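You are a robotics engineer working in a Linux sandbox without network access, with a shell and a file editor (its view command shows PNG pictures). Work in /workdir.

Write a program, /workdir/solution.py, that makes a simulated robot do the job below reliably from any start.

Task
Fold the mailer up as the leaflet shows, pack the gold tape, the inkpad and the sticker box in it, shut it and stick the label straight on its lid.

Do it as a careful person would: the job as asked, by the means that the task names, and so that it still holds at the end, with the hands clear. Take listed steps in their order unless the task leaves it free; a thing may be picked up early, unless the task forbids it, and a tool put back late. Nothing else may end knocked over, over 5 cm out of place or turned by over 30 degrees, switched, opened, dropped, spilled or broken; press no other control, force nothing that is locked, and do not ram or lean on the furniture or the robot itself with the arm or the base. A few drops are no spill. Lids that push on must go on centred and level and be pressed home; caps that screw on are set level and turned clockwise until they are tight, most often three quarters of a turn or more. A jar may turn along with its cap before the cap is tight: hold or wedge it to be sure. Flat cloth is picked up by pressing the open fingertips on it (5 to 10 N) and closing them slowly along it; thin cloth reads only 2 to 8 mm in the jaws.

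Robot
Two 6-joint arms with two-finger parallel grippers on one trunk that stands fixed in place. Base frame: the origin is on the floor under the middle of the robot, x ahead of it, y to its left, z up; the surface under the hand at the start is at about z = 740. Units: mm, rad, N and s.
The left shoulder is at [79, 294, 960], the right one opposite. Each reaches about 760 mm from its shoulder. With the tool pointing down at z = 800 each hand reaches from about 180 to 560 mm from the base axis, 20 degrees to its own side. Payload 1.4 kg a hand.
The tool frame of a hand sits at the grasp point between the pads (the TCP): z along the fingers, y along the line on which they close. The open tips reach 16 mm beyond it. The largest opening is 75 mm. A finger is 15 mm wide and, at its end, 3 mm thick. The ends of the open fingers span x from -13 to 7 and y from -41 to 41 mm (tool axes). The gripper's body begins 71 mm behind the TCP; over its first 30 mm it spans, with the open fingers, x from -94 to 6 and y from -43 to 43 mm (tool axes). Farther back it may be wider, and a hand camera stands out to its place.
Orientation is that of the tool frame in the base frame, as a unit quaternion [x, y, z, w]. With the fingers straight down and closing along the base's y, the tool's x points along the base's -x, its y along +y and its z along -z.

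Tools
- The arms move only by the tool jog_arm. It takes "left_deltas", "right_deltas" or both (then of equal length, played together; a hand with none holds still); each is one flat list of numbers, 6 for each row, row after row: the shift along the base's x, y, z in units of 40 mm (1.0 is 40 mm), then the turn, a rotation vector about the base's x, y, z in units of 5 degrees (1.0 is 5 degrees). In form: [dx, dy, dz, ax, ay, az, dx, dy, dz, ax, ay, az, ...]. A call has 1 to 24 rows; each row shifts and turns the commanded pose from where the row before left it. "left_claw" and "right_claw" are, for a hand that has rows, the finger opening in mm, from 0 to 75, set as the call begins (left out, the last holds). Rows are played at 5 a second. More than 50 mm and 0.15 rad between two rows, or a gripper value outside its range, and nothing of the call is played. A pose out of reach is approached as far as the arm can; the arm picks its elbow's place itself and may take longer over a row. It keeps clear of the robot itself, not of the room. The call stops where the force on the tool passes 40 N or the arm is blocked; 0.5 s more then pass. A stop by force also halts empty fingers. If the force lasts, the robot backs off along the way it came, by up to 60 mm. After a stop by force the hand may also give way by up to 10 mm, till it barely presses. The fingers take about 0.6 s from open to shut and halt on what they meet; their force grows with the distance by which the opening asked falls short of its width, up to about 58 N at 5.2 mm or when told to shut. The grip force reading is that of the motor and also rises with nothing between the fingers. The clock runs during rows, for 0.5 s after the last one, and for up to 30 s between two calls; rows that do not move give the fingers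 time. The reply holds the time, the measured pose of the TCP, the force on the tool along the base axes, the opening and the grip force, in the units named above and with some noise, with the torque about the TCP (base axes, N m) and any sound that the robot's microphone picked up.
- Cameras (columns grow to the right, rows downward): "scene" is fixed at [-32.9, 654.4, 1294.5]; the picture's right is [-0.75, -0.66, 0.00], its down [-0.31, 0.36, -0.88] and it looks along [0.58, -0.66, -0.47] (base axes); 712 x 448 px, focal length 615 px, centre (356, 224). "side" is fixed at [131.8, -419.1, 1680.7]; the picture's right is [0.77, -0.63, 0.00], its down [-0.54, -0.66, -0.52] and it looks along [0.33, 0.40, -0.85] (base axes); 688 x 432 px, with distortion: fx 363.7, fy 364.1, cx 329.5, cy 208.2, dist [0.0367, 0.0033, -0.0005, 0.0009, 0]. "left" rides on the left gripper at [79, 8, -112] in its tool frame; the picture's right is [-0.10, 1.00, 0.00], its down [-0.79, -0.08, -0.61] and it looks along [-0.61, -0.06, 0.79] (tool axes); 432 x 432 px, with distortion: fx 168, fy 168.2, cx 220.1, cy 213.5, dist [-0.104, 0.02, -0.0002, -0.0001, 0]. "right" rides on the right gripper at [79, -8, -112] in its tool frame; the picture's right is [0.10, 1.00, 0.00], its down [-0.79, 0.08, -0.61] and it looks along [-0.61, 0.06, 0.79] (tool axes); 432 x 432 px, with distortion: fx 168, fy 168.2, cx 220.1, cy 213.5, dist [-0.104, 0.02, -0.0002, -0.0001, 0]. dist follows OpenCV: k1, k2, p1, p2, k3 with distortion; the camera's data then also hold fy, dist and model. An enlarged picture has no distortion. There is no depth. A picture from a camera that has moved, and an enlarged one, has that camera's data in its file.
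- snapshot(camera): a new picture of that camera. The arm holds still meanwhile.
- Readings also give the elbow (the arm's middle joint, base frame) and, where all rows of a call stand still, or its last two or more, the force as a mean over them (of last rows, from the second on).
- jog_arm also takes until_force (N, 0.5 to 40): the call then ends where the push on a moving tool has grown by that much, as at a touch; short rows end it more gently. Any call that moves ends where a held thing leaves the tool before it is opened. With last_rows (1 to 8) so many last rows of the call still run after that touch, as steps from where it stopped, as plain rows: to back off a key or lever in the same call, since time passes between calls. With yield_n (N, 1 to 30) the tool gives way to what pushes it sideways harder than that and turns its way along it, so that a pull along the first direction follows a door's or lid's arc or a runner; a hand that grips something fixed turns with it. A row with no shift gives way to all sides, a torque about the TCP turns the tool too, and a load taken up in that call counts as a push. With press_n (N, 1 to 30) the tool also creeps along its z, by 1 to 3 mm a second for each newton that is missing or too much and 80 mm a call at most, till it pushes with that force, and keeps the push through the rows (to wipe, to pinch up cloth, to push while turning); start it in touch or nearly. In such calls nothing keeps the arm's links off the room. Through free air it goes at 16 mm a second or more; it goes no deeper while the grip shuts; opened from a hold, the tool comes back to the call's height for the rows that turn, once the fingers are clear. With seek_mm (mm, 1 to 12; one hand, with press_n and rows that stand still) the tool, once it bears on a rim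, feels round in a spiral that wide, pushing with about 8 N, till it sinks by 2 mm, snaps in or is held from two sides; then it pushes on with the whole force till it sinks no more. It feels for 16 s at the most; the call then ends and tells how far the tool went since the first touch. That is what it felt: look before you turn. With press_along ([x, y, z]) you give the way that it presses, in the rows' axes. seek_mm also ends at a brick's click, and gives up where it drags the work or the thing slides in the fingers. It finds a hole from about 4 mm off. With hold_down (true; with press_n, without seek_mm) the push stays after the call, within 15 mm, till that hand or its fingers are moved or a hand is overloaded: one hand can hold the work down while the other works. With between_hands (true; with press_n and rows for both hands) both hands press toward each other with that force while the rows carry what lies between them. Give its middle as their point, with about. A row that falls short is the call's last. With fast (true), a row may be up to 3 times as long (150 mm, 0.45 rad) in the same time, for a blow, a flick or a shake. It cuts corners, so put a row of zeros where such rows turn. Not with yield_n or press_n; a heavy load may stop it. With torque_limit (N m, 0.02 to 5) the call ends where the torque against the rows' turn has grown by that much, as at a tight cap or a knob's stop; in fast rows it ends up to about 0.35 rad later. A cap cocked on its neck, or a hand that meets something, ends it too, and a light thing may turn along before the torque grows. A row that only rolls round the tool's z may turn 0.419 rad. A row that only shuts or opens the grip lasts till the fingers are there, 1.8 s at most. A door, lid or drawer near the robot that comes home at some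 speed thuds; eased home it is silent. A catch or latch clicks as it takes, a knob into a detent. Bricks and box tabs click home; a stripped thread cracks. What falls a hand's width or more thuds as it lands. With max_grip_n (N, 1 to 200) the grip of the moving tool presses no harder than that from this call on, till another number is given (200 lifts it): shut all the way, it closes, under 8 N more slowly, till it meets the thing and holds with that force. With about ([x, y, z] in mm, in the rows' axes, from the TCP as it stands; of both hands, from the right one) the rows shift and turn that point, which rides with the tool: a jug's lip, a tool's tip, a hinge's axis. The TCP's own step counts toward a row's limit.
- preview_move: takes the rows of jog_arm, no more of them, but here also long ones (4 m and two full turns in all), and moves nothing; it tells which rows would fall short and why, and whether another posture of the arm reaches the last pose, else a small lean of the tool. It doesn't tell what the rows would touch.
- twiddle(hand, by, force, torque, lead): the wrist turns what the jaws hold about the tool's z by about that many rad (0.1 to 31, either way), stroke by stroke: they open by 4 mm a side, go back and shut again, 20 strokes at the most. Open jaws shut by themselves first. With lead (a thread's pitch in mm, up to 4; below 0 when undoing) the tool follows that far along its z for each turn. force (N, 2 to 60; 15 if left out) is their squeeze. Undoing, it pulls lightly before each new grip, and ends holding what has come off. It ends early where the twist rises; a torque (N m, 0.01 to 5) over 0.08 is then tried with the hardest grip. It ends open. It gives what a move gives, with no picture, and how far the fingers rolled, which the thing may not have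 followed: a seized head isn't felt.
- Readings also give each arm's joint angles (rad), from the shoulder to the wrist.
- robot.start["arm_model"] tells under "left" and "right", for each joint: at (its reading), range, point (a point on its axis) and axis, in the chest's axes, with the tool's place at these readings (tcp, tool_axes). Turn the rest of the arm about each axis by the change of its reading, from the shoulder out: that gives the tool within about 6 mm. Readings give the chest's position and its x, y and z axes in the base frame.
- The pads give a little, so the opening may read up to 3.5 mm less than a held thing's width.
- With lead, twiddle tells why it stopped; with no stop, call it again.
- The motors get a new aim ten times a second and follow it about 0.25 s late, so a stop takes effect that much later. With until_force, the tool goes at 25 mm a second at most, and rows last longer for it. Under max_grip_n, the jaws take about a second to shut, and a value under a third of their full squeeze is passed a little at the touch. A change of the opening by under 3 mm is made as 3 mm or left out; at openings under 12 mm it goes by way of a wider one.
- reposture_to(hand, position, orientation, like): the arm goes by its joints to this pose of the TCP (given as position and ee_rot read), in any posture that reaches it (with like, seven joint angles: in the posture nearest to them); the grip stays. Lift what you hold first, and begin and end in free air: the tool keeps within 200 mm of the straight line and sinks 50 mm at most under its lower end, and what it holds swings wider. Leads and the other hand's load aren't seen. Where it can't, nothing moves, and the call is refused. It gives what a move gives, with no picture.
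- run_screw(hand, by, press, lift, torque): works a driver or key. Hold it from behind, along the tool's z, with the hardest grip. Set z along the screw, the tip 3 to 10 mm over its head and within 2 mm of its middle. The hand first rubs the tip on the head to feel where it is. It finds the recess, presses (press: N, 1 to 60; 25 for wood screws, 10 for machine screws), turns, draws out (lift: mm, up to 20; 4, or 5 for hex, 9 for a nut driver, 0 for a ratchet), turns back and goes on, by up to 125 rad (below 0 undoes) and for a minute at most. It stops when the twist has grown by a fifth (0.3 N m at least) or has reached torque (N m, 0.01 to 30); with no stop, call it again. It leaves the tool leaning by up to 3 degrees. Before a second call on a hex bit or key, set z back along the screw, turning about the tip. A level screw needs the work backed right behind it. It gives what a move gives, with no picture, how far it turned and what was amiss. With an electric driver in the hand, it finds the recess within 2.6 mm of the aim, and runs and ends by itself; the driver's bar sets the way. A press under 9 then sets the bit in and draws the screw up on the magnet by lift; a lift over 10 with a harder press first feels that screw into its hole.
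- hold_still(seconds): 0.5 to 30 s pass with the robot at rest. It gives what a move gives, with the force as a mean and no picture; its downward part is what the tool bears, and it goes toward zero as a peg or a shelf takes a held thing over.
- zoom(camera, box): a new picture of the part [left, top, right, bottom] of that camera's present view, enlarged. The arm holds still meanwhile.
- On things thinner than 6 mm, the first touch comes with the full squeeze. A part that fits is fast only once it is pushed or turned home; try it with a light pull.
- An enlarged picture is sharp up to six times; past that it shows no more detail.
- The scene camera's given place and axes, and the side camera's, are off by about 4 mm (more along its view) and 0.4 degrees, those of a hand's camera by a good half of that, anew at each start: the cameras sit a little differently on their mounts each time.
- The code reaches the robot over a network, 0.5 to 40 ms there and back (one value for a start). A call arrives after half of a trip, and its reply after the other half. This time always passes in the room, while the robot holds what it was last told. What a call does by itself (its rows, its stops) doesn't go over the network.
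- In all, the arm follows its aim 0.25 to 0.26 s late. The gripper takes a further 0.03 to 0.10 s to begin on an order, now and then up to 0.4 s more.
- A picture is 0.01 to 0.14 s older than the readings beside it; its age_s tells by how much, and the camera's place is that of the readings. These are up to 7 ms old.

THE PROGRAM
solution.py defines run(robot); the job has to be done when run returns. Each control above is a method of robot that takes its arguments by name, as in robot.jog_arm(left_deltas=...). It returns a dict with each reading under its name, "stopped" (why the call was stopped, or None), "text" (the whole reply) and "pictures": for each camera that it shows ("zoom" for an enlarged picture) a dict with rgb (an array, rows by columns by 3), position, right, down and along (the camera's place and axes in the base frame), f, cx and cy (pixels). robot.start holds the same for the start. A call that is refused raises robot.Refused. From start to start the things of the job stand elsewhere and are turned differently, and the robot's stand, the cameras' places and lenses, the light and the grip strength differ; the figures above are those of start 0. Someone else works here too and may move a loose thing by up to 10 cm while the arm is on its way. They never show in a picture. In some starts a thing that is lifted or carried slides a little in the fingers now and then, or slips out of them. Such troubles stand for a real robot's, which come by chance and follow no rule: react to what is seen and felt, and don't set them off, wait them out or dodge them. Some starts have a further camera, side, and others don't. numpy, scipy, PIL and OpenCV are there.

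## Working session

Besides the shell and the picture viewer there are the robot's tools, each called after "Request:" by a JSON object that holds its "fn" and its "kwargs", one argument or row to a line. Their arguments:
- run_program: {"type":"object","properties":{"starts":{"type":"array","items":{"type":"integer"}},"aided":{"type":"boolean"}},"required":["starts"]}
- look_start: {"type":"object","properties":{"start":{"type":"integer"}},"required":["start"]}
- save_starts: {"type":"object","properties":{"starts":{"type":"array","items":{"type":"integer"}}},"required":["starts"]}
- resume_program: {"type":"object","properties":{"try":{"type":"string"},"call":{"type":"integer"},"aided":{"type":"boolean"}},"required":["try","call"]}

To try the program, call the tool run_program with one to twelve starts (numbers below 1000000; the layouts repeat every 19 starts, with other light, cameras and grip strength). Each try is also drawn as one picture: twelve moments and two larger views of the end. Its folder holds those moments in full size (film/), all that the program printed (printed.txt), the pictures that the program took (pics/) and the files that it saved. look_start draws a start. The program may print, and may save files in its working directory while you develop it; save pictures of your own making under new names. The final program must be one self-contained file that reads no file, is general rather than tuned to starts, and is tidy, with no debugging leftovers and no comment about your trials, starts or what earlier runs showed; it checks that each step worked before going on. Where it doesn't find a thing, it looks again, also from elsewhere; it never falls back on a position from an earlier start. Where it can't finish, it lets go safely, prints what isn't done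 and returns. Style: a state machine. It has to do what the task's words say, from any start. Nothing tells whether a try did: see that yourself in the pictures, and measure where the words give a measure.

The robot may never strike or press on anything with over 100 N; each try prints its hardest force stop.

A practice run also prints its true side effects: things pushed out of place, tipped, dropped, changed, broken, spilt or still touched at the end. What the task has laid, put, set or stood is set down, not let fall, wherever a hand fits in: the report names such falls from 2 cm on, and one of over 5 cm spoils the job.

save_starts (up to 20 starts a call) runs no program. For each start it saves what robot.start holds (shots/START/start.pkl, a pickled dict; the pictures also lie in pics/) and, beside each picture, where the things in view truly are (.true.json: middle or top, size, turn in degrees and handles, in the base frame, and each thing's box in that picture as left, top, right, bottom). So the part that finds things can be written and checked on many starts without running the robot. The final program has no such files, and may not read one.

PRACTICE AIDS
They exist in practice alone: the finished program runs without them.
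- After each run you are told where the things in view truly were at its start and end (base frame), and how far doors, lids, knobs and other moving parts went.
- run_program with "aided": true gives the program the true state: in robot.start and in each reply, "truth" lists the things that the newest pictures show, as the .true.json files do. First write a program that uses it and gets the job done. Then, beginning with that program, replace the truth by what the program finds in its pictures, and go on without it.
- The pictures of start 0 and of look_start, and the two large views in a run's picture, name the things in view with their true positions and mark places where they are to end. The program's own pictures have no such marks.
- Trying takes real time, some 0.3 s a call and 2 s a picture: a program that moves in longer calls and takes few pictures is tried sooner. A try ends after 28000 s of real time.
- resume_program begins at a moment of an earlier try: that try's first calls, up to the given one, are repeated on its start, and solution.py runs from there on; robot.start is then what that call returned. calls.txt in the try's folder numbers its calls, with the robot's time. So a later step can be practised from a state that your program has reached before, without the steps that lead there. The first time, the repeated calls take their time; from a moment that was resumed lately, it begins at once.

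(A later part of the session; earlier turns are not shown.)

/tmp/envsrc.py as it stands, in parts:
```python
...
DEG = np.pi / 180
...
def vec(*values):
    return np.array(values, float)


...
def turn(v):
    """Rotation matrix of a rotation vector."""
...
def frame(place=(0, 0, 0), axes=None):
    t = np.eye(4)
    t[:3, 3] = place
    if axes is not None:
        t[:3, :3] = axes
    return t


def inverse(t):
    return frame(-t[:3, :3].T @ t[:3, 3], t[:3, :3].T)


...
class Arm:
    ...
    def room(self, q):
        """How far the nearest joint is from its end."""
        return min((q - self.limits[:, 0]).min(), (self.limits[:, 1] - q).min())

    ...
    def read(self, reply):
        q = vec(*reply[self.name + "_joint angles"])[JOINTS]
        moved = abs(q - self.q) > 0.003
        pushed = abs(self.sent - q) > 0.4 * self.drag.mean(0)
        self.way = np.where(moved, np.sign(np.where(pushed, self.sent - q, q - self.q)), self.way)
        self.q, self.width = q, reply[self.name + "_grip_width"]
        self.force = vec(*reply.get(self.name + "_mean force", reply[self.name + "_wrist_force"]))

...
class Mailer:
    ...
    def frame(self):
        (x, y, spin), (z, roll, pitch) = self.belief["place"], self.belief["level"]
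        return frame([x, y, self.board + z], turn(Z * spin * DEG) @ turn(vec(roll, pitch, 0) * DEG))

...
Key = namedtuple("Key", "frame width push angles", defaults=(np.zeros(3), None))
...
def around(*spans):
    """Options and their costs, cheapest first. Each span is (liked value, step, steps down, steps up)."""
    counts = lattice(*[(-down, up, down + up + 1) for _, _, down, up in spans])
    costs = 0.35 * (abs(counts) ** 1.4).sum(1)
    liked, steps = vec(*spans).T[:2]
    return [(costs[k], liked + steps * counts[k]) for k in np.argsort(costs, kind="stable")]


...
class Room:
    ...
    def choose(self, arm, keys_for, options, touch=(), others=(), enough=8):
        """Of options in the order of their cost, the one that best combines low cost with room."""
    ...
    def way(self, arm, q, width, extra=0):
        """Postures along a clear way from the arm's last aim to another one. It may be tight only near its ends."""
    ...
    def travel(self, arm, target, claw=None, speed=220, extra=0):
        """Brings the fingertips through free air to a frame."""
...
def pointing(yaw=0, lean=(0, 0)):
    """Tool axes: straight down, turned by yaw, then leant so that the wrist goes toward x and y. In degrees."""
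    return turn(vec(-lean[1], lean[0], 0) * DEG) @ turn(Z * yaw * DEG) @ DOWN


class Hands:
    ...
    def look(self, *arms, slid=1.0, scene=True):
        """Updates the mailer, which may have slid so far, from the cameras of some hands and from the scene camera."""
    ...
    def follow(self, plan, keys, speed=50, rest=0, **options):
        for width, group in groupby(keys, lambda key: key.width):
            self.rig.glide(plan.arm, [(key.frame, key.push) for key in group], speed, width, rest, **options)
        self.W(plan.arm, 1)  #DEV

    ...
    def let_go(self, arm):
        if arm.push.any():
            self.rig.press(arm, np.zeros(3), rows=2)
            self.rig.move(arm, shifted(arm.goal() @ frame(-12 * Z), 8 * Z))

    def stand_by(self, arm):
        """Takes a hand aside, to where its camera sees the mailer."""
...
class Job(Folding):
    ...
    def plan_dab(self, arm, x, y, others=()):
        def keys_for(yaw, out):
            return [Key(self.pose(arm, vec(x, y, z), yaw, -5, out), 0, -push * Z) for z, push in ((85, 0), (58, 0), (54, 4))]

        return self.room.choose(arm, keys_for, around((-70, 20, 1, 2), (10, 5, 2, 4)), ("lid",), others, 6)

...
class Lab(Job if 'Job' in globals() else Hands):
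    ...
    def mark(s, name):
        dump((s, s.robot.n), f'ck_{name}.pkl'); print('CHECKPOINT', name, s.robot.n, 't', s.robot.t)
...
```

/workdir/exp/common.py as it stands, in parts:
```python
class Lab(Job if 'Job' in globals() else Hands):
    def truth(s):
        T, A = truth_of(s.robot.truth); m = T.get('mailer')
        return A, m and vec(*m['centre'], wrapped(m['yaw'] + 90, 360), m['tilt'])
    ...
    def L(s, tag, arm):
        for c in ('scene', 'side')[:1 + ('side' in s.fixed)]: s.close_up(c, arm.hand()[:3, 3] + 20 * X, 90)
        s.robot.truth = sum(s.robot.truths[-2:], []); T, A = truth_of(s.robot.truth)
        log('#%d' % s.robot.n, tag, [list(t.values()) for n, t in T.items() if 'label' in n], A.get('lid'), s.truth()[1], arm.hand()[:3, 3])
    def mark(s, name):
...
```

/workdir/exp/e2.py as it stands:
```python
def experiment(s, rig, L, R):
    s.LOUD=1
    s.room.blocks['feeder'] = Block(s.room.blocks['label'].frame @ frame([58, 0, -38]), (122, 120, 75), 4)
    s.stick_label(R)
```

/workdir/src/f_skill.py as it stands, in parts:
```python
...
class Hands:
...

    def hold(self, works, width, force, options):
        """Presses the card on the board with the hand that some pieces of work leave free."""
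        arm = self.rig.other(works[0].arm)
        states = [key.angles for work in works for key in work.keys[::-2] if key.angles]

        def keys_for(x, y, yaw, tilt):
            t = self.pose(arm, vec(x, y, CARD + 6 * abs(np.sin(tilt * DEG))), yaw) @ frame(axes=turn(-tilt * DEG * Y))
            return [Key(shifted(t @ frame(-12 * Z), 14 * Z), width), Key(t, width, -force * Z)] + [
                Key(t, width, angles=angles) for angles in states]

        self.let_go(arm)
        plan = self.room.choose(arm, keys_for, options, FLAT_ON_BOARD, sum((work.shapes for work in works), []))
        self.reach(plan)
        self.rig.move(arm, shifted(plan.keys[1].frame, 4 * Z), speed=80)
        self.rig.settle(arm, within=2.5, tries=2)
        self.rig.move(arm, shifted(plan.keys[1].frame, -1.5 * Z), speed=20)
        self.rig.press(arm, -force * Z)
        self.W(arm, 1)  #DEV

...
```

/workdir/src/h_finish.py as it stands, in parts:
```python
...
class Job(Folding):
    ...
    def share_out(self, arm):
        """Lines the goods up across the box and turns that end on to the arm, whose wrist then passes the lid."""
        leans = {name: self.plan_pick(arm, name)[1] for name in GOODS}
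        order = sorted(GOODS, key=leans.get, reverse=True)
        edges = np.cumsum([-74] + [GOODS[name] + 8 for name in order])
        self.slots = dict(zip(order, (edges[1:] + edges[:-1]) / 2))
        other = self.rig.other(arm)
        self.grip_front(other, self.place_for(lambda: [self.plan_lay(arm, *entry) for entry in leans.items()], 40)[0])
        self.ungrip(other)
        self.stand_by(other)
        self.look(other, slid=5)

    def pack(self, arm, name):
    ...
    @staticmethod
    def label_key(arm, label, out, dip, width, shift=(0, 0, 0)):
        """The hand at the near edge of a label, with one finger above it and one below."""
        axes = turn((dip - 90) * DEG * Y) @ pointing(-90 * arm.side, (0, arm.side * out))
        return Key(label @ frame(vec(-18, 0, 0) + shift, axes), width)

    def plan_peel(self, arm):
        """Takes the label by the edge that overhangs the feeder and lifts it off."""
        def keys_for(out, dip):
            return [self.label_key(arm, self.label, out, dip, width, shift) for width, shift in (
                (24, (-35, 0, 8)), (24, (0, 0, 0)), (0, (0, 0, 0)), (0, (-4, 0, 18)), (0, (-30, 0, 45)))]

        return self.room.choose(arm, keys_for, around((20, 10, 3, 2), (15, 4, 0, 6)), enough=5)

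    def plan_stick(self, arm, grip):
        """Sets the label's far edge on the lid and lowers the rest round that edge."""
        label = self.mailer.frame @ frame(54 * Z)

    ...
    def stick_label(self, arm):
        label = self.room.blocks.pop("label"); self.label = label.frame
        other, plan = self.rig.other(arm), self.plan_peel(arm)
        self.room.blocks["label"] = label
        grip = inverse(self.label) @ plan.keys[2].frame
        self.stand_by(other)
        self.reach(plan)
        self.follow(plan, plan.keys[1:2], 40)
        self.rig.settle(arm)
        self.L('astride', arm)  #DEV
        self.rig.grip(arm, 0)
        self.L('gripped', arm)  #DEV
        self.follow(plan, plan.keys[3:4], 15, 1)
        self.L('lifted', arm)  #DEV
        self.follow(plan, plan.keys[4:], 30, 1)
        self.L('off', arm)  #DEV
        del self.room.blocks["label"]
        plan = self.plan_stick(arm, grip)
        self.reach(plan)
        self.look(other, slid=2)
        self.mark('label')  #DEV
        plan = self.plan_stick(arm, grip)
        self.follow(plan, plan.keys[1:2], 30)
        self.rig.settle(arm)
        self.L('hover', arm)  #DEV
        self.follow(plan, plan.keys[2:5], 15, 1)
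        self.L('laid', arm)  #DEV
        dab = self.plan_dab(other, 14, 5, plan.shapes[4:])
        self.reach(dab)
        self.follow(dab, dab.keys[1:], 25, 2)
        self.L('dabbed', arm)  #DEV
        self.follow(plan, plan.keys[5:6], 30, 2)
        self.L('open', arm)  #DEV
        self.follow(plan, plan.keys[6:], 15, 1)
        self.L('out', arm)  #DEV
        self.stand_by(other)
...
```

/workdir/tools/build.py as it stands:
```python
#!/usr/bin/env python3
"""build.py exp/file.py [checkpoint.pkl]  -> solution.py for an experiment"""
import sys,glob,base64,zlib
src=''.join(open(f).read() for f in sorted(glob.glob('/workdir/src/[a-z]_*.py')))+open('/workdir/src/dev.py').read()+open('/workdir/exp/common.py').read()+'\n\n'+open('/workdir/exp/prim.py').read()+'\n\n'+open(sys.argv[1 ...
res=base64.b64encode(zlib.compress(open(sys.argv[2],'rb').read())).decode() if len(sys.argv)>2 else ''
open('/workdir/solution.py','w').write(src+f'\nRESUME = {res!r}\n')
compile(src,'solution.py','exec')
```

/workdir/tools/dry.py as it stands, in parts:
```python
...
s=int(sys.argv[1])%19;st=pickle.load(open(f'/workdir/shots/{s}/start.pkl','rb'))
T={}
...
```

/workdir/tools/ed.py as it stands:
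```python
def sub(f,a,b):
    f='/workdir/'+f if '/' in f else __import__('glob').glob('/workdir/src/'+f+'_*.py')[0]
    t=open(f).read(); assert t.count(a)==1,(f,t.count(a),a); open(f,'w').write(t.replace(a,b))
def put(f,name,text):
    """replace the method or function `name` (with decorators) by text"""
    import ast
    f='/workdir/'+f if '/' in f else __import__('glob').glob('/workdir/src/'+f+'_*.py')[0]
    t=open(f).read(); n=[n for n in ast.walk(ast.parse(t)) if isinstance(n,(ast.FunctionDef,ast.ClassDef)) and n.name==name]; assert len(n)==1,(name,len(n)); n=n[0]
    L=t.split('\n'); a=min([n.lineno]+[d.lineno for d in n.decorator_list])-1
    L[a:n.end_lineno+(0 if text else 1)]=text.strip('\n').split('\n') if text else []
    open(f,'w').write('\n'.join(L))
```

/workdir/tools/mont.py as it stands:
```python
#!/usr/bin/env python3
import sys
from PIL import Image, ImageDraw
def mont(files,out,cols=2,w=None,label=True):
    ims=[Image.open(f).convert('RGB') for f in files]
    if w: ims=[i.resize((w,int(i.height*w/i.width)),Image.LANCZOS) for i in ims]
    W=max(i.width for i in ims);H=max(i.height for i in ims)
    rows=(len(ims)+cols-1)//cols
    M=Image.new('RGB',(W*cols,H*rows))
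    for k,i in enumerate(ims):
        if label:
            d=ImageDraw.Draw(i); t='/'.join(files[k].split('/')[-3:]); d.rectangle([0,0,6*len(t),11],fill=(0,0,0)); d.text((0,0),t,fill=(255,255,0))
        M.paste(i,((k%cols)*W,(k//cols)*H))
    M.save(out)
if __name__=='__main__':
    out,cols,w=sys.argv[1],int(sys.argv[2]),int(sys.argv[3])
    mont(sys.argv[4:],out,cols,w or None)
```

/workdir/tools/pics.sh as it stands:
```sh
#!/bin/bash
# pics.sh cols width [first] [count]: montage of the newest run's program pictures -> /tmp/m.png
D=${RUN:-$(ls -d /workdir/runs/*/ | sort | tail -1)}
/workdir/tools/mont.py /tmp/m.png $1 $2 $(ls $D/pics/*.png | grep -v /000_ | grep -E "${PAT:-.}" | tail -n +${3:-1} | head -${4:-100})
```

View /tmp/m.png

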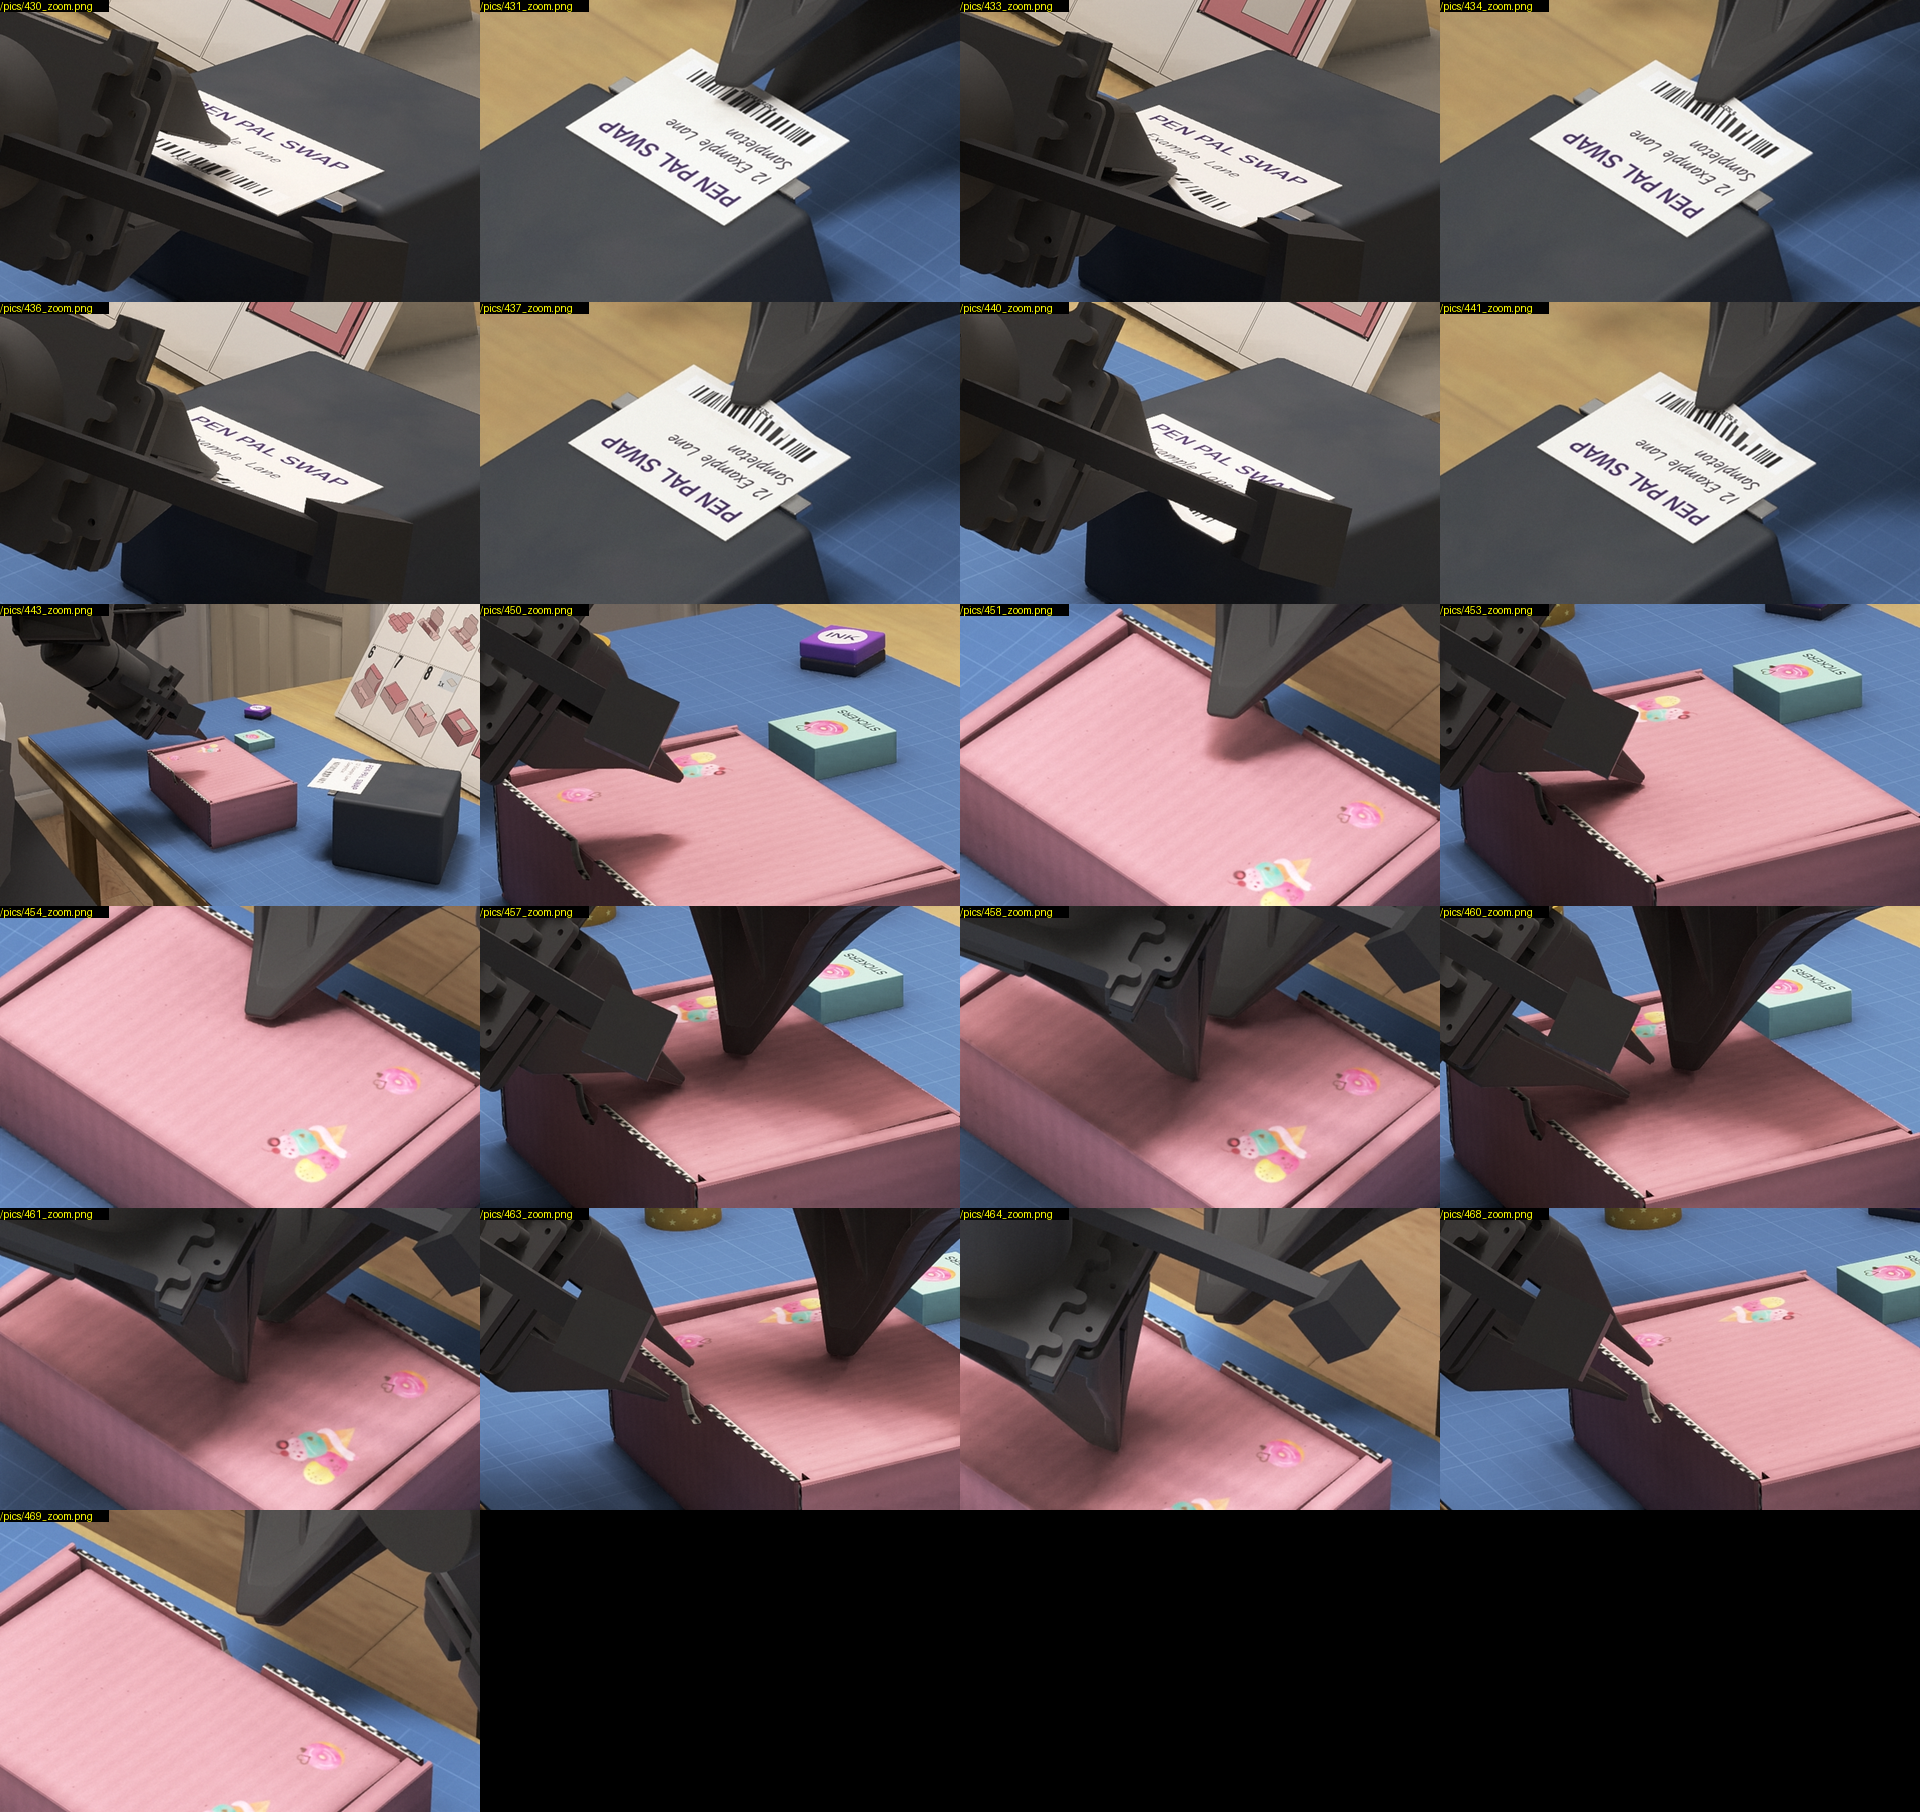

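```bash
cd /workdir; python3 - <<'E'
exec(open('/workdir/tools/ed.py').read())
sub('h','(0, (-4, 0, 18)), (0, (-30, 0, 45)))]','(0, (3, 0, 10)), (0, (10, 0, 19)), (0, (20, 0, 30)), (0, (30, 0, 43)), (0, (38, 0, 56)), (0, (38, 0, 75)))]')
sub('h','''        self.L('astride', arm)  #DEV
''','')
sub('h','''        self.follow(plan, plan.keys[3:4], 15, 1)
        self.L('lifted', arm)  #DEV
        self.follow(plan, plan.keys[4:], 30, 1)
        self.L('off', arm)  #DEV
''','''        self.follow(plan, plan.keys[3:4], 15, 1)
        for key in plan.keys[4:]:
            self.follow(plan, [key], 15, 1)
            self.L('lifted', arm)  #DEV
''')
sub('h','self.plan_dab(other, 14, 5,','self.plan_dab(other, 16, 22,')
p='/workdir/exp/common.py';t=open(p).read()
t=t.replace("[list(t.values()) for n, t in T.items() if 'label' in n], A.get('lid'), s.truth()[1],","*[vec(*t['centre'], t['yaw'], *t['foot_top_z'][:2 * (n == 'label')]) for n, t in T.items() if 'label' in n],")
open(p,'w').write(t)
E
sed -i 's/stick_label(R)/stick_label(L)/' exp/e2.py
tools/build.py exp/e2.py runs/080_start3/ck_shut.pkl && tools/dry.py 3 | tail -20
```

```text
plan plan_peel l [30,15] room 8 feeder 2
plan stand_by r [-50,200,140,-25] room 33 other arm 0
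sol.Trouble: the left hand has no clear way [('experiment', 2192), ('stick_label', 1996), ('reach', 1249), ('travel', 1172), ('way', 1147)]
dry done 2 s; cpu 1
```

Request:
{"fn": "resume_program", "kwargs": {
  "try": "080_start3",
  "call": 365,
  "aided": true
}}

```text
start 3: the program ran to its end; ended at 594 s after 1 calls; force stops 0; side effects: none; picture: runs/083_start3/film.png
truly, at the start (base frame, mm): mailer middle [411.0, 23.0, 753.0], turned -89.0 degrees; gold tape middle [512.0, 368.0, 760.0], turned -58.0 degrees; mailer inside top [415.0, 23.0, 755.0], turned -89.0 degrees; inkpad middle [635.0, 299.0, 760.0], turned -61.0 degrees; sticker box middle [556.0, 181.0, 760.0], turned 89.0 degrees; label middle [520.0, -266.0, 827.0], turned -89.0 degrees; mailer right front ear middle [337.0, -88.0, 753.0], turned to -0.0 degrees (shut 90.0, open 0.0); mailer front wall middle [334.0, 21.0, 753.0], turned to 0.0 degrees (shut 90.0, open 0.0); mailer right outer wall middle [413.0, -94.0, 753.0], turned to 0.0 degrees (shut 90.0, open 0.0); mailer right wall top middle [413.0, -123.0, 753.0], turned to -0.0 degrees (shut 90.0, open 0.0); mailer right inner wall middle [414.0, -151.0, 753.0], turned to -0.0 degrees (shut 90.0, open 0.0); mailer left front ear middle [334.0, 131.0, 753.0], turned to -0.0 degrees (shut 90.0, open 0.0); mailer right back ear middle [488.0, -86.0, 753.0], turned to 0.0 degrees (shut 90.0, open 0.0); mailer back wall middle [488.0, 24.0, 753.0], turned to -0.0 degrees (shut 90.0, open 0.0); blue project board middle [484.0, 24.0, 746.0], turned -89.0 degrees; mailer left outer wall middle [409.0, 139.0, 753.0], turned to 0.0 degrees (shut 90.0, open 0.0)
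truly, at the end (base frame, mm): mailer middle [410.0, 24.0, 753.0], turned -93.0 degrees; gold tape middle [512.0, 368.0, 760.0], turned -58.0 degrees; inkpad middle [635.0, 299.0, 760.0], turned -61.0 degrees; sticker box middle [556.0, 181.0, 760.0], turned 89.0 degrees; label middle [520.0, -266.0, 827.0], turned -89.0 degrees; mailer front wall middle [358.0, 27.0, 779.0], turned to 89.3 degrees (shut 90.0, open 0.0); mailer left wall top middle [415.0, 112.0, 805.0], turned to 85.1 degrees (shut 90.0, open 0.0); mailer left lid wing middle [415.0, 104.0, 784.0], turned to 88.8 degrees (shut 90.0, open 0.0); mailer left inner wall middle [414.0, 108.0, 780.0], turned to 94.1 degrees (shut 90.0, open 0.0); mailer left outer wall middle [415.0, 115.0, 779.0], turned to 89.5 degrees (shut 90.0, open 0.0); mailer lid middle [410.0, 24.0, 802.0], turned to 91.4 degrees (shut 90.0, open 0.0); mailer right wall top middle [405.0, -64.0, 804.0], turned to 91.4 degrees (shut 90.0, open 0.0); mailer right outer wall middle [405.0, -67.0, 779.0], turned to 89.4 degrees (shut 90.0, open 0.0); mailer right inner wall middle [405.0, -60.0, 780.0], turned to 87.8 degrees (shut 90.0, open 0.0); mailer right lid wing middle [406.0, -55.0, 784.0], turned to 90.6 degrees (shut 90.0, open 0.0); mailer back wall middle [461.0, 21.0, 779.0], turned to 91.2 degrees (shut 90.0, open 0.0)
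truly, parts that move: mailer right front ear turns from 90 (shut) to 0 (open) degrees: -0 at the start, -0 to -0 on the way, -0 at the end; mailer front wall turns from 90 (shut) to 0 (open) degrees: 0 at the start, 0 to 89.3 on the way, 89.3 at the end; mailer right outer wall turns from 90 (shut) to 0 (open) degrees: 0 at the start, 0 to 89.4 on the way, 89.4 at the end; mailer right wall top turns from 90 (shut) to 0 (open) degrees: -0 at the start, -0 to 91.4 on the way, 91.4 at the end; mailer right inner wall turns from 90 (shut) to 0 (open) degrees: -0 at the start, -0 to 87.8 on the way, 87.8 at the end; mailer left front ear turns from 90 (shut) to 0 (open) degrees: -0 at the start, -0 to -0 on the way, -0 at the end; mailer right back ear turns from 90 (shut) to 0 (open) degrees: 0 at the start, 0 to 0 on the way, 0 at the end; mailer back wall turns from 90 (shut) to 0 (open) degrees: -0 at the start, -0 to 91.2 on the way, 91.2 at the end
<run_path>.Trouble: the left hand has no clear way [('experiment', 2192), ('stick_label', 1996), ('reach', 1249), ('travel', 1172), ('way', 1147)]
```

```bash
cd /workdir; PAT=zoom tools/pics.sh 5 380
```

```text
Traceback (most recent call last):
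  File "/workdir/tools/mont.py", line 17, in <module>
    mont(sys.argv[4:],out,cols,w or None)
    ~~~~^^^^^^^^^^^^^^^^^^^^^^^^^^^^^^^^^
  File "/workdir/tools/mont.py", line 7, in mont
    W=max(i.width for i in ims);H=max(i.height for i in ims)
ValueError: max() iterable argument is empty
```

View /tmp/m.png

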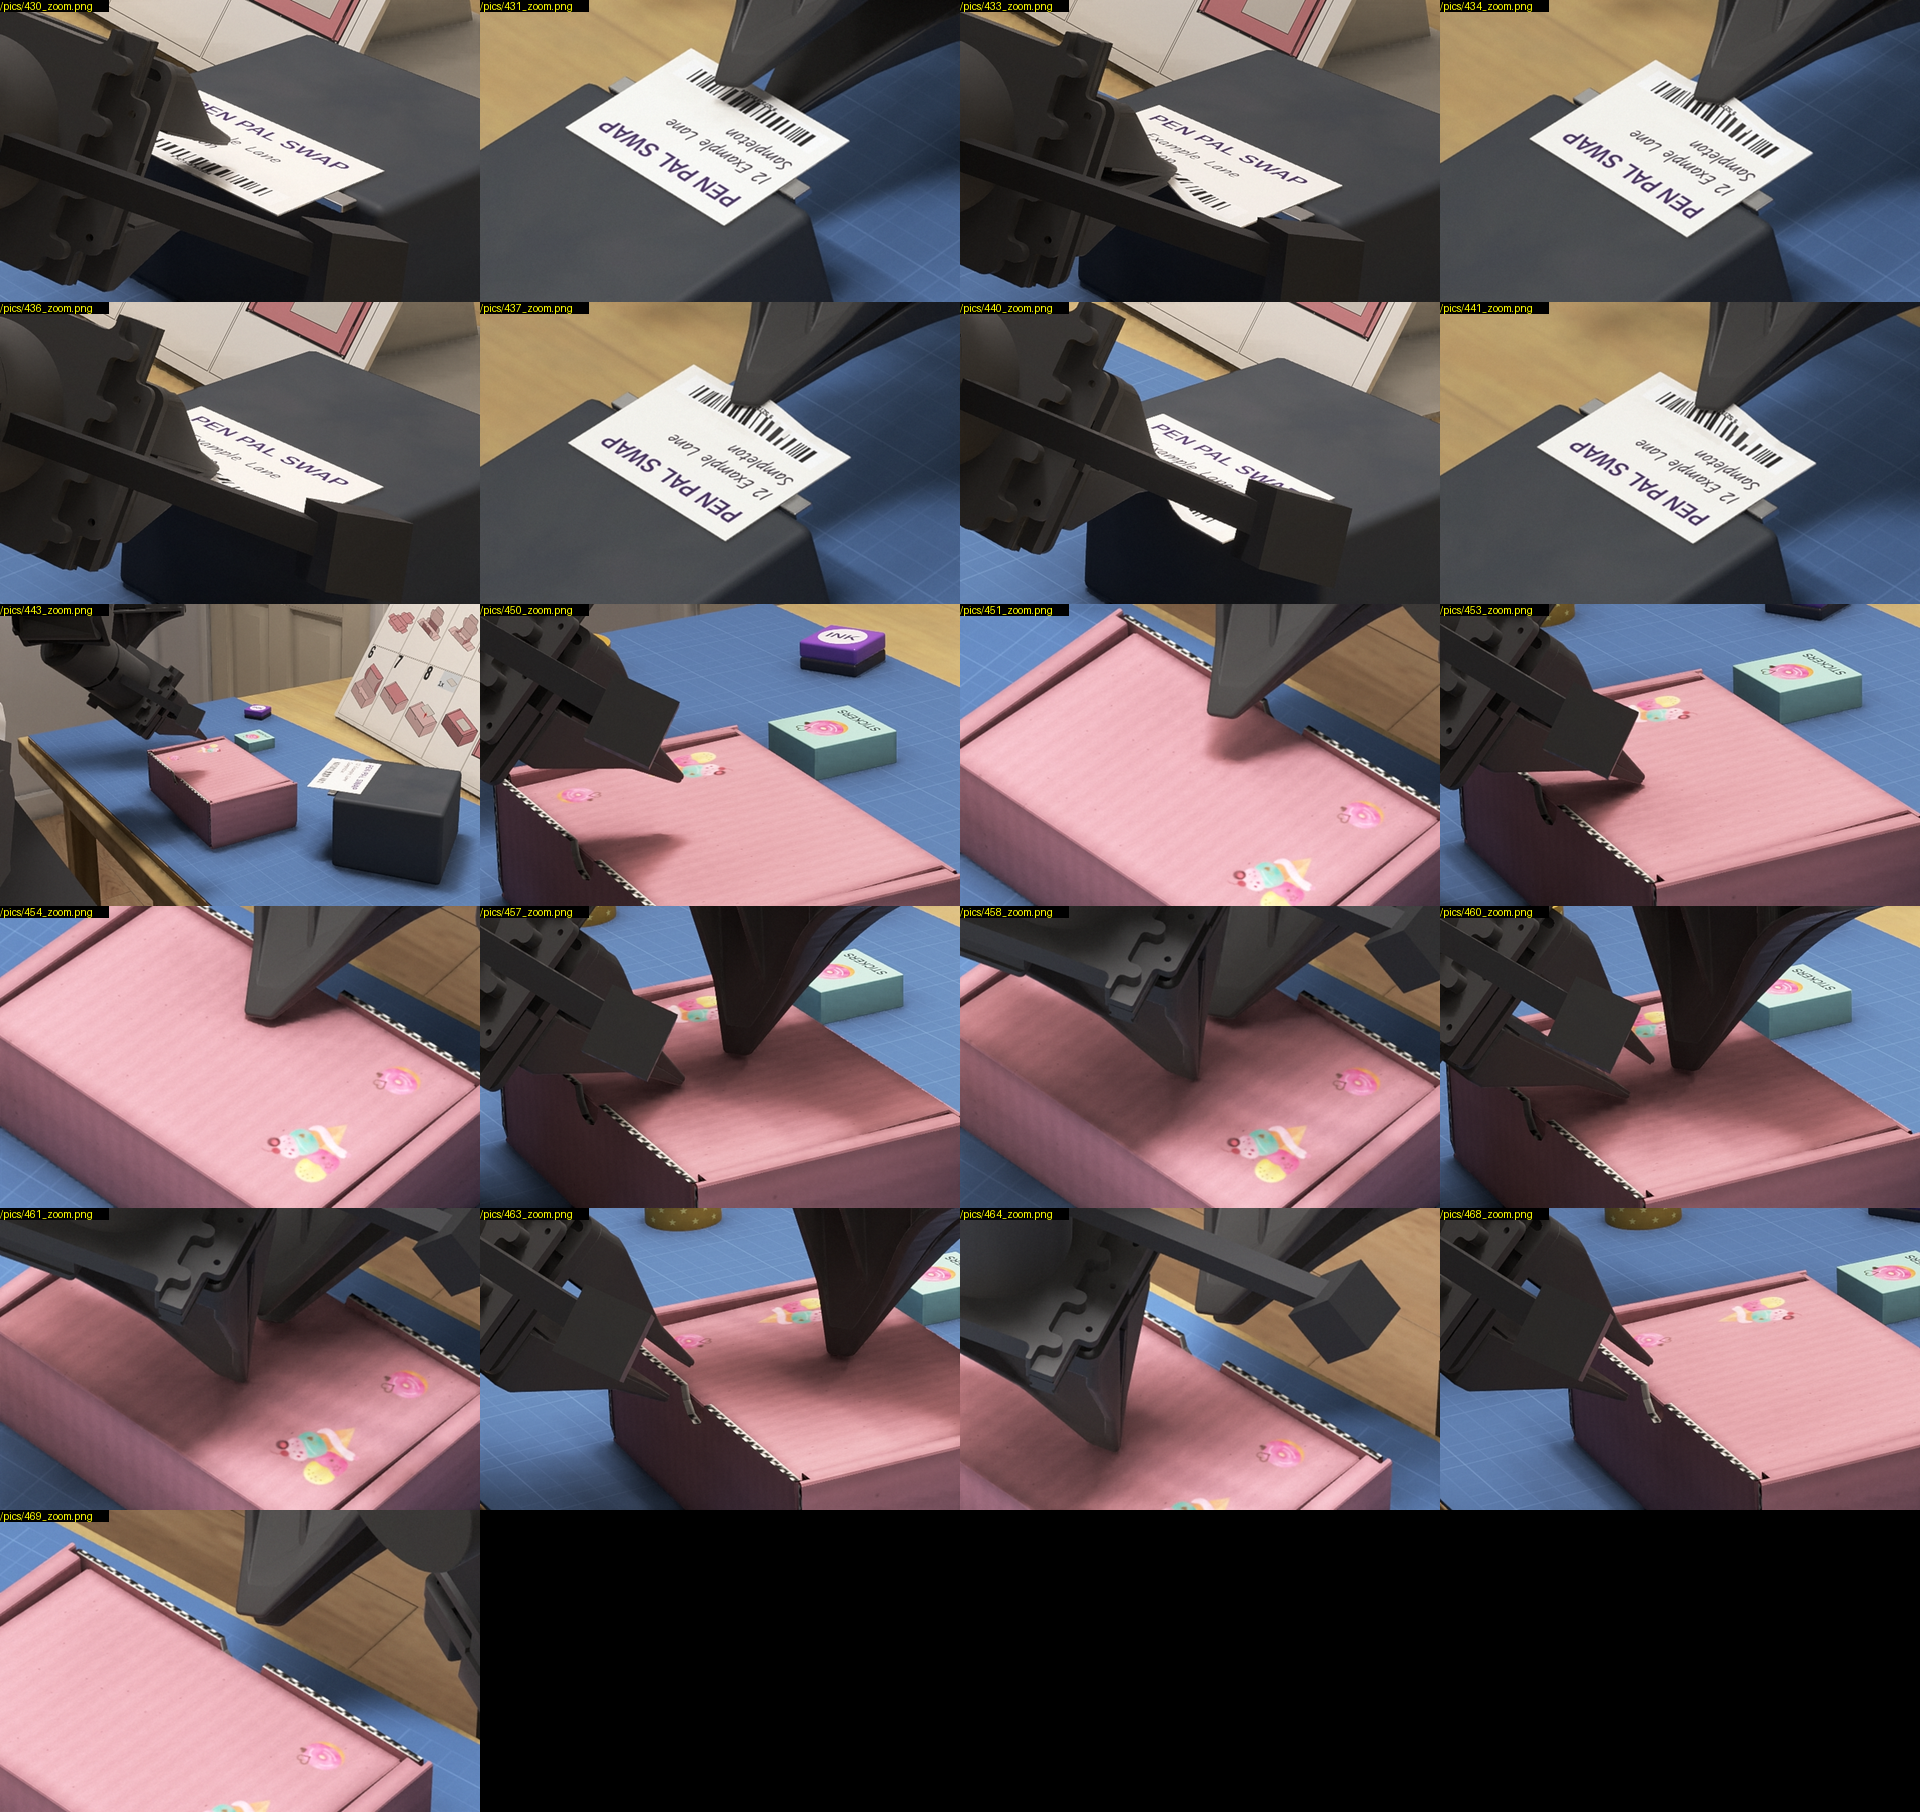

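```bash
cd /workdir; python3 - <<'E'
exec(open('/workdir/tools/ed.py').read())
sub('f','''    def hold(self, works,''','''    def park(self, arm):
        """Takes a hand right out of the way."""
        self.let_go(arm)
        self.room.travel(arm, frame([250, arm.side * 520, 940], pointing(arm.side * 30)))

    def hold(self, works,''')
sub('h','''        grip = inverse(self.label) @ plan.keys[2].frame
        self.stand_by(other)
''','''        grip = inverse(self.label) @ plan.keys[2].frame
        self.park(other)
''')
sub('h','''        self.look(other, slid=2)
        self.mark('label')''','''        self.stand_by(other)
        self.look(other, slid=2)
        self.mark('label')''')
E
tools/build.py exp/e2.py runs/080_start3/ck_shut.pkl && tools/dry.py 3 | tail -20
```

```text
plan plan_peel l [30,15] room 8 feeder 2
plan plan_stick l [18] room 13 work 4
plan stand_by r [-50,200,140,-25] room 33 other arm 0
plan plan_stick l [18] room 13 work 4
plan plan_dab r [-70,10] room 6 joints 0
    near other left [ 8. 18.] row 0 of 3
plan stand_by r [-50,200,140,-25] room 33 other arm 0
dry done 54 s; cpu 1
```

Request:
{"fn": "resume_program", "kwargs": {
  "try": "080_start3",
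  "call": 365,
  "aided": true
}}

```text
start 3: the program ran to its end; ended at 609 s after 11 calls; force stops 0; side effects: swap label is still touched; picture: runs/084_start3/film.png
truly, at the start (base frame, mm): mailer middle [411.0, 23.0, 753.0], turned -89.0 degrees; gold tape middle [512.0, 368.0, 760.0], turned -58.0 degrees; mailer inside top [415.0, 23.0, 755.0], turned -89.0 degrees; inkpad middle [635.0, 299.0, 760.0], turned -61.0 degrees; sticker box middle [556.0, 181.0, 760.0], turned 89.0 degrees; label middle [520.0, -266.0, 827.0], turned -89.0 degrees; mailer right front ear middle [337.0, -88.0, 753.0], turned to -0.0 degrees (shut 90.0, open 0.0); mailer front wall middle [334.0, 21.0, 753.0], turned to 0.0 degrees (shut 90.0, open 0.0); mailer right outer wall middle [413.0, -94.0, 753.0], turned to 0.0 degrees (shut 90.0, open 0.0); mailer right wall top middle [413.0, -123.0, 753.0], turned to -0.0 degrees (shut 90.0, open 0.0); mailer right inner wall middle [414.0, -151.0, 753.0], turned to -0.0 degrees (shut 90.0, open 0.0); mailer left front ear middle [334.0, 131.0, 753.0], turned to -0.0 degrees (shut 90.0, open 0.0); mailer right back ear middle [488.0, -86.0, 753.0], turned to 0.0 degrees (shut 90.0, open 0.0); mailer back wall middle [488.0, 24.0, 753.0], turned to -0.0 degrees (shut 90.0, open 0.0); blue project board middle [484.0, 24.0, 746.0], turned -89.0 degrees; mailer left outer wall middle [409.0, 139.0, 753.0], turned to 0.0 degrees (shut 90.0, open 0.0)
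truly, at the end (base frame, mm): mailer middle [410.0, 24.0, 753.0], turned -93.0 degrees; gold tape middle [512.0, 368.0, 760.0], turned -58.0 degrees; inkpad middle [635.0, 299.0, 760.0], turned -61.0 degrees; sticker box middle [556.0, 181.0, 760.0], turned 89.0 degrees; label middle [520.0, -266.0, 830.0], turned -89.0 degrees; label feeder middle [575.0, -265.0, 789.0], turned -89.0 degrees; mailer right wall top middle [405.0, -64.0, 804.0], turned to 91.4 degrees (shut 90.0, open 0.0); mailer right outer wall middle [405.0, -67.0, 779.0], turned to 89.4 degrees (shut 90.0, open 0.0); mailer right inner wall middle [405.0, -60.0, 780.0], turned to 87.8 degrees (shut 90.0, open 0.0); mailer back wall middle [461.0, 21.0, 779.0], turned to 91.2 degrees (shut 90.0, open 0.0); mailer lid middle [410.0, 24.0, 802.0], turned to 91.3 degrees (shut 90.0, open 0.0); blue project board middle [484.0, 24.0, 746.0], turned -89.0 degrees; mailer front wall middle [358.0, 27.0, 779.0], turned to 89.3 degrees (shut 90.0, open 0.0); letter b peg middle [628.0, -563.0, 764.0], turned -180.0 degrees; letter e peg middle [670.0, -542.0, 764.0], turned 0.0 degrees; mailer left lid wing middle [415.0, 104.0, 784.0], turned to 88.8 degrees (shut 90.0, open 0.0)
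truly, parts that move: mailer right front ear turns from 90 (shut) to 0 (open) degrees: -0 at the start, -0 to -0 on the way, -0 at the end; mailer front wall turns from 90 (shut) to 0 (open) degrees: 0 at the start, 0 to 89.3 on the way, 89.3 at the end; mailer right outer wall turns from 90 (shut) to 0 (open) degrees: 0 at the start, 0 to 89.4 on the way, 89.4 at the end; mailer right wall top turns from 90 (shut) to 0 (open) degrees: -0 at the start, -0 to 91.4 on the way, 91.4 at the end; mailer right inner wall turns from 90 (shut) to 0 (open) degrees: -0 at the start, -0 to 87.8 on the way, 87.8 at the end; mailer left front ear turns from 90 (shut) to 0 (open) degrees: -0 at the start, -0 to -0 on the way, -0 at the end; mailer right back ear turns from 90 (shut) to 0 (open) degrees: 0 at the start, 0 to 0 on the way, 0 at the end; mailer back wall turns from 90 (shut) to 0 (open) degrees: -0 at the start, -0 to 91.2 on the way, 91.2 at the end
     l [111,-286,81] miss [2,-0,6] F [-3,6,2] w 25.6
#375 gripped [520,-266,830,-89,827,832] [575,-265,789,-89] [502.7,-266.8,830.9]
   ! 376 stops so far: 1
   ! 376 stopped in row 5 (left hand): the arm was blocked; the commanded pose is now the measured one
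<run_path>.Trouble: a move was stopped: stopped in row 5 (left hand): the arm was blocked; the commanded pose is now the measured one [('experiment', 2198), ('stick_label', 2006), ('follow', 1245), ('glide', 427), ('play', 412), ('send', 356)]
```

```bash
cd /workdir; PAT=zoom tools/pics.sh 5 340
```

```text
(no output)
```

View /tmp/m.png

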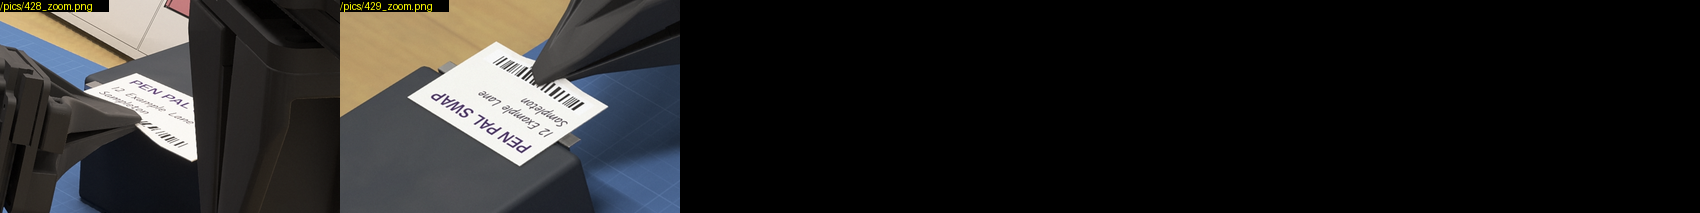

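```bash
cd /workdir; tail -5 runs/084_start3/calls.txt | cut -c1-400; ls runs/084_start3/film; tools/mont.py /tmp/m.png 3 660 $(ls runs/084_start3/film/* | tail -3) runs/082_start3/pics/43[14]_zoom.png runs/082_start3/pics/441_zoom.png
```

```text
372 606.0 s jog_arm
373 607.3 s jog_arm
374 607.3 s zoom
375 607.3 s zoom
376 609.4 s jog_arm
00_591s.png
01_591s.png
02_591s.png
03_591s.png
04_591s.png
05_591s.png
06_609s.png
07_609s.png
08_609s.png
09_609s.png
10_609s.png
11_609s.png
```

View /tmp/m.png

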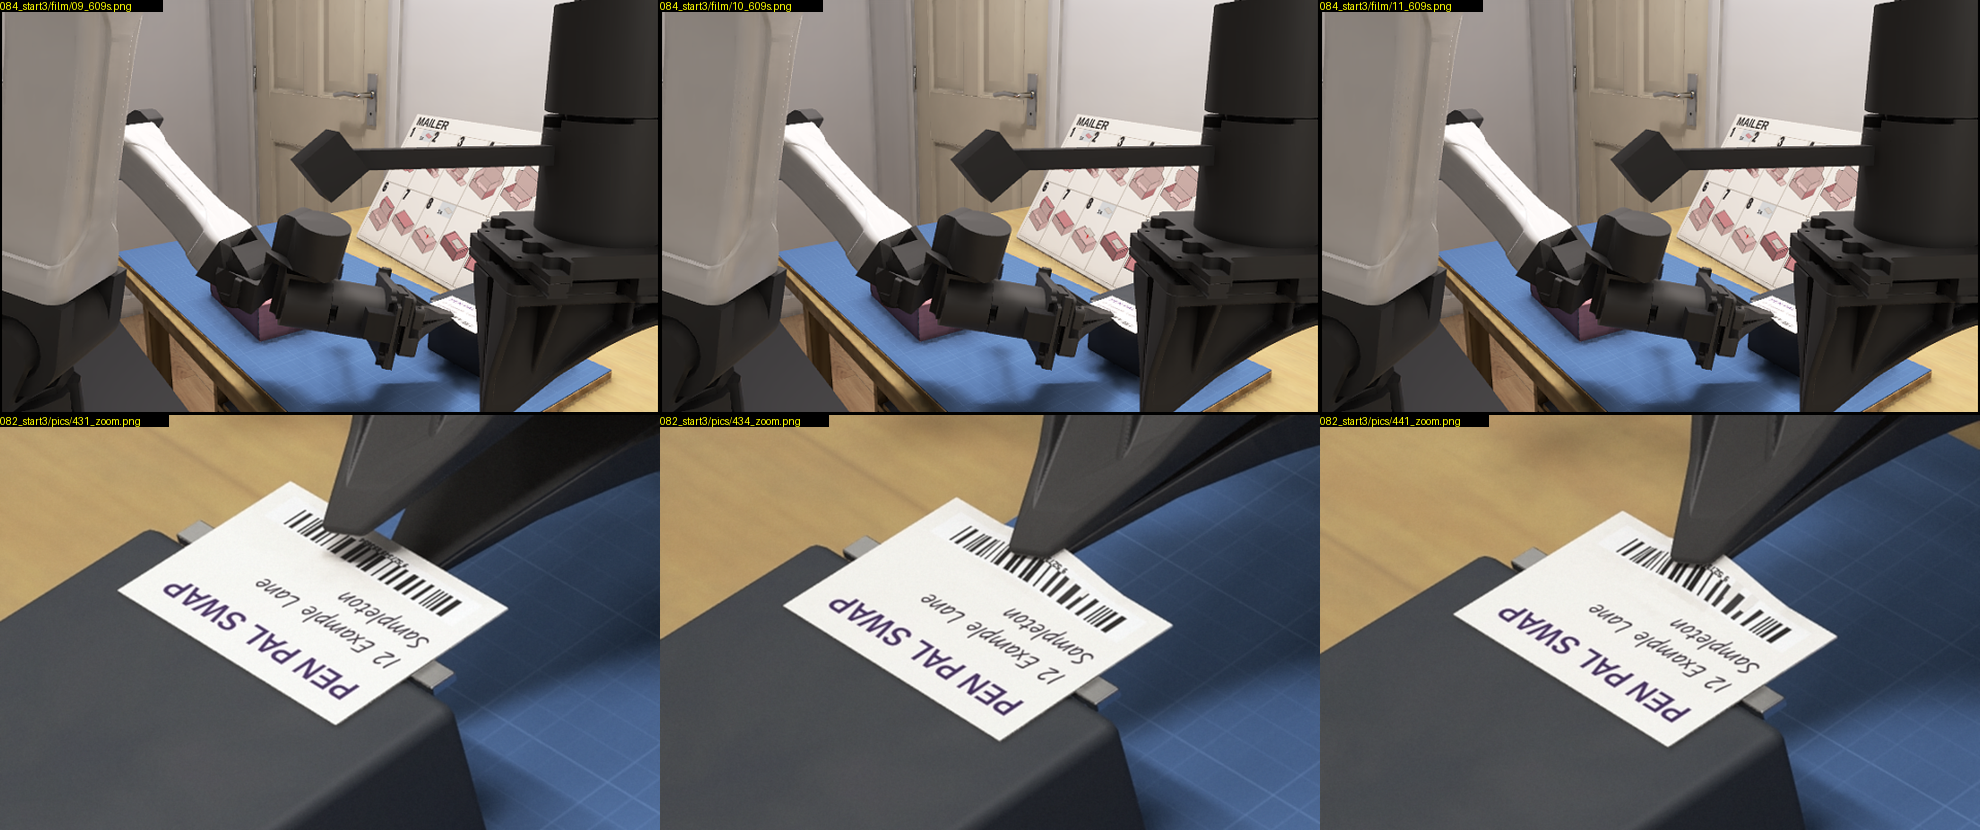

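```bash
cd /workdir; python3 - <<'E'
exec(open('/workdir/tools/ed.py').read())
put('h','label_key','''    def label_key(arm, label, out, dip, width, shift=(0, 0, 0), away=0):
        """The hand at the near edge of a label, which is bent up by dip, with one finger above it and one below."""
        edge = label @ frame(vec(-9, 0, 0) + shift, turn(dip * DEG * Y)) @ frame(-(9 + away) * X)
        return Key(edge @ frame(axes=turn(-90 * DEG * Y) @ pointing(-90 * arm.side, (0, arm.side * out))), width)
''')
put('h','plan_peel','''    def plan_peel(self, arm):
        """Takes the label by the edge that overhangs the feeder, turns that up and peels the rest off."""
        def keys_for(out, dip):
            def key(*how):
                return self.label_key(arm, self.label, out, *how)

            return [key(dip, 24, (0, 0, 0), 30), key(dip, 24), *(key(angle, 0) for angle in np.linspace(dip, 85, 4)),
                    *(key(85, 0, shift) for shift in ((4, 0, 10), (14, 0, 19), (24, 0, 32), (34, 0, 46), (36, 0, 70)))]

        return self.room.choose(arm, keys_for, around((20, 10, 3, 2), (23, 4, 1, 6)), enough=5)
''')
sub('h','grip = inverse(self.label) @ plan.keys[2].frame','grip = self.label_key(arm, np.eye(4), 20, 0, 0).frame')
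sub('h','''        self.L('gripped', arm)  #DEV
''','''        self.mark('pinch')  #DEV
''')
E
grep -n -B2 "def label_key" src/h_finish.py; sed -i 's/stick_label(L)/stick_label(R)/' exp/e2.py
tools/build.py exp/e2.py runs/080_start3/ck_shut.pkl && tools/dry.py 3 | tail -20
```

```text
227-        self.mark('shut')  #DEV
228-
229:    def label_key(arm, label, out, dip, width, shift=(0, 0, 0), away=0):
TypeError: Job.label_key() takes from 5 to 7 positional arguments but 8 were given [('experiment', 2200), ('stick_label', 1999), ('plan_peel', 1976), ('choose', 1074), ('keys_for', 1973), ('key', 1971)]
dry done 0 s; cpu 0
```

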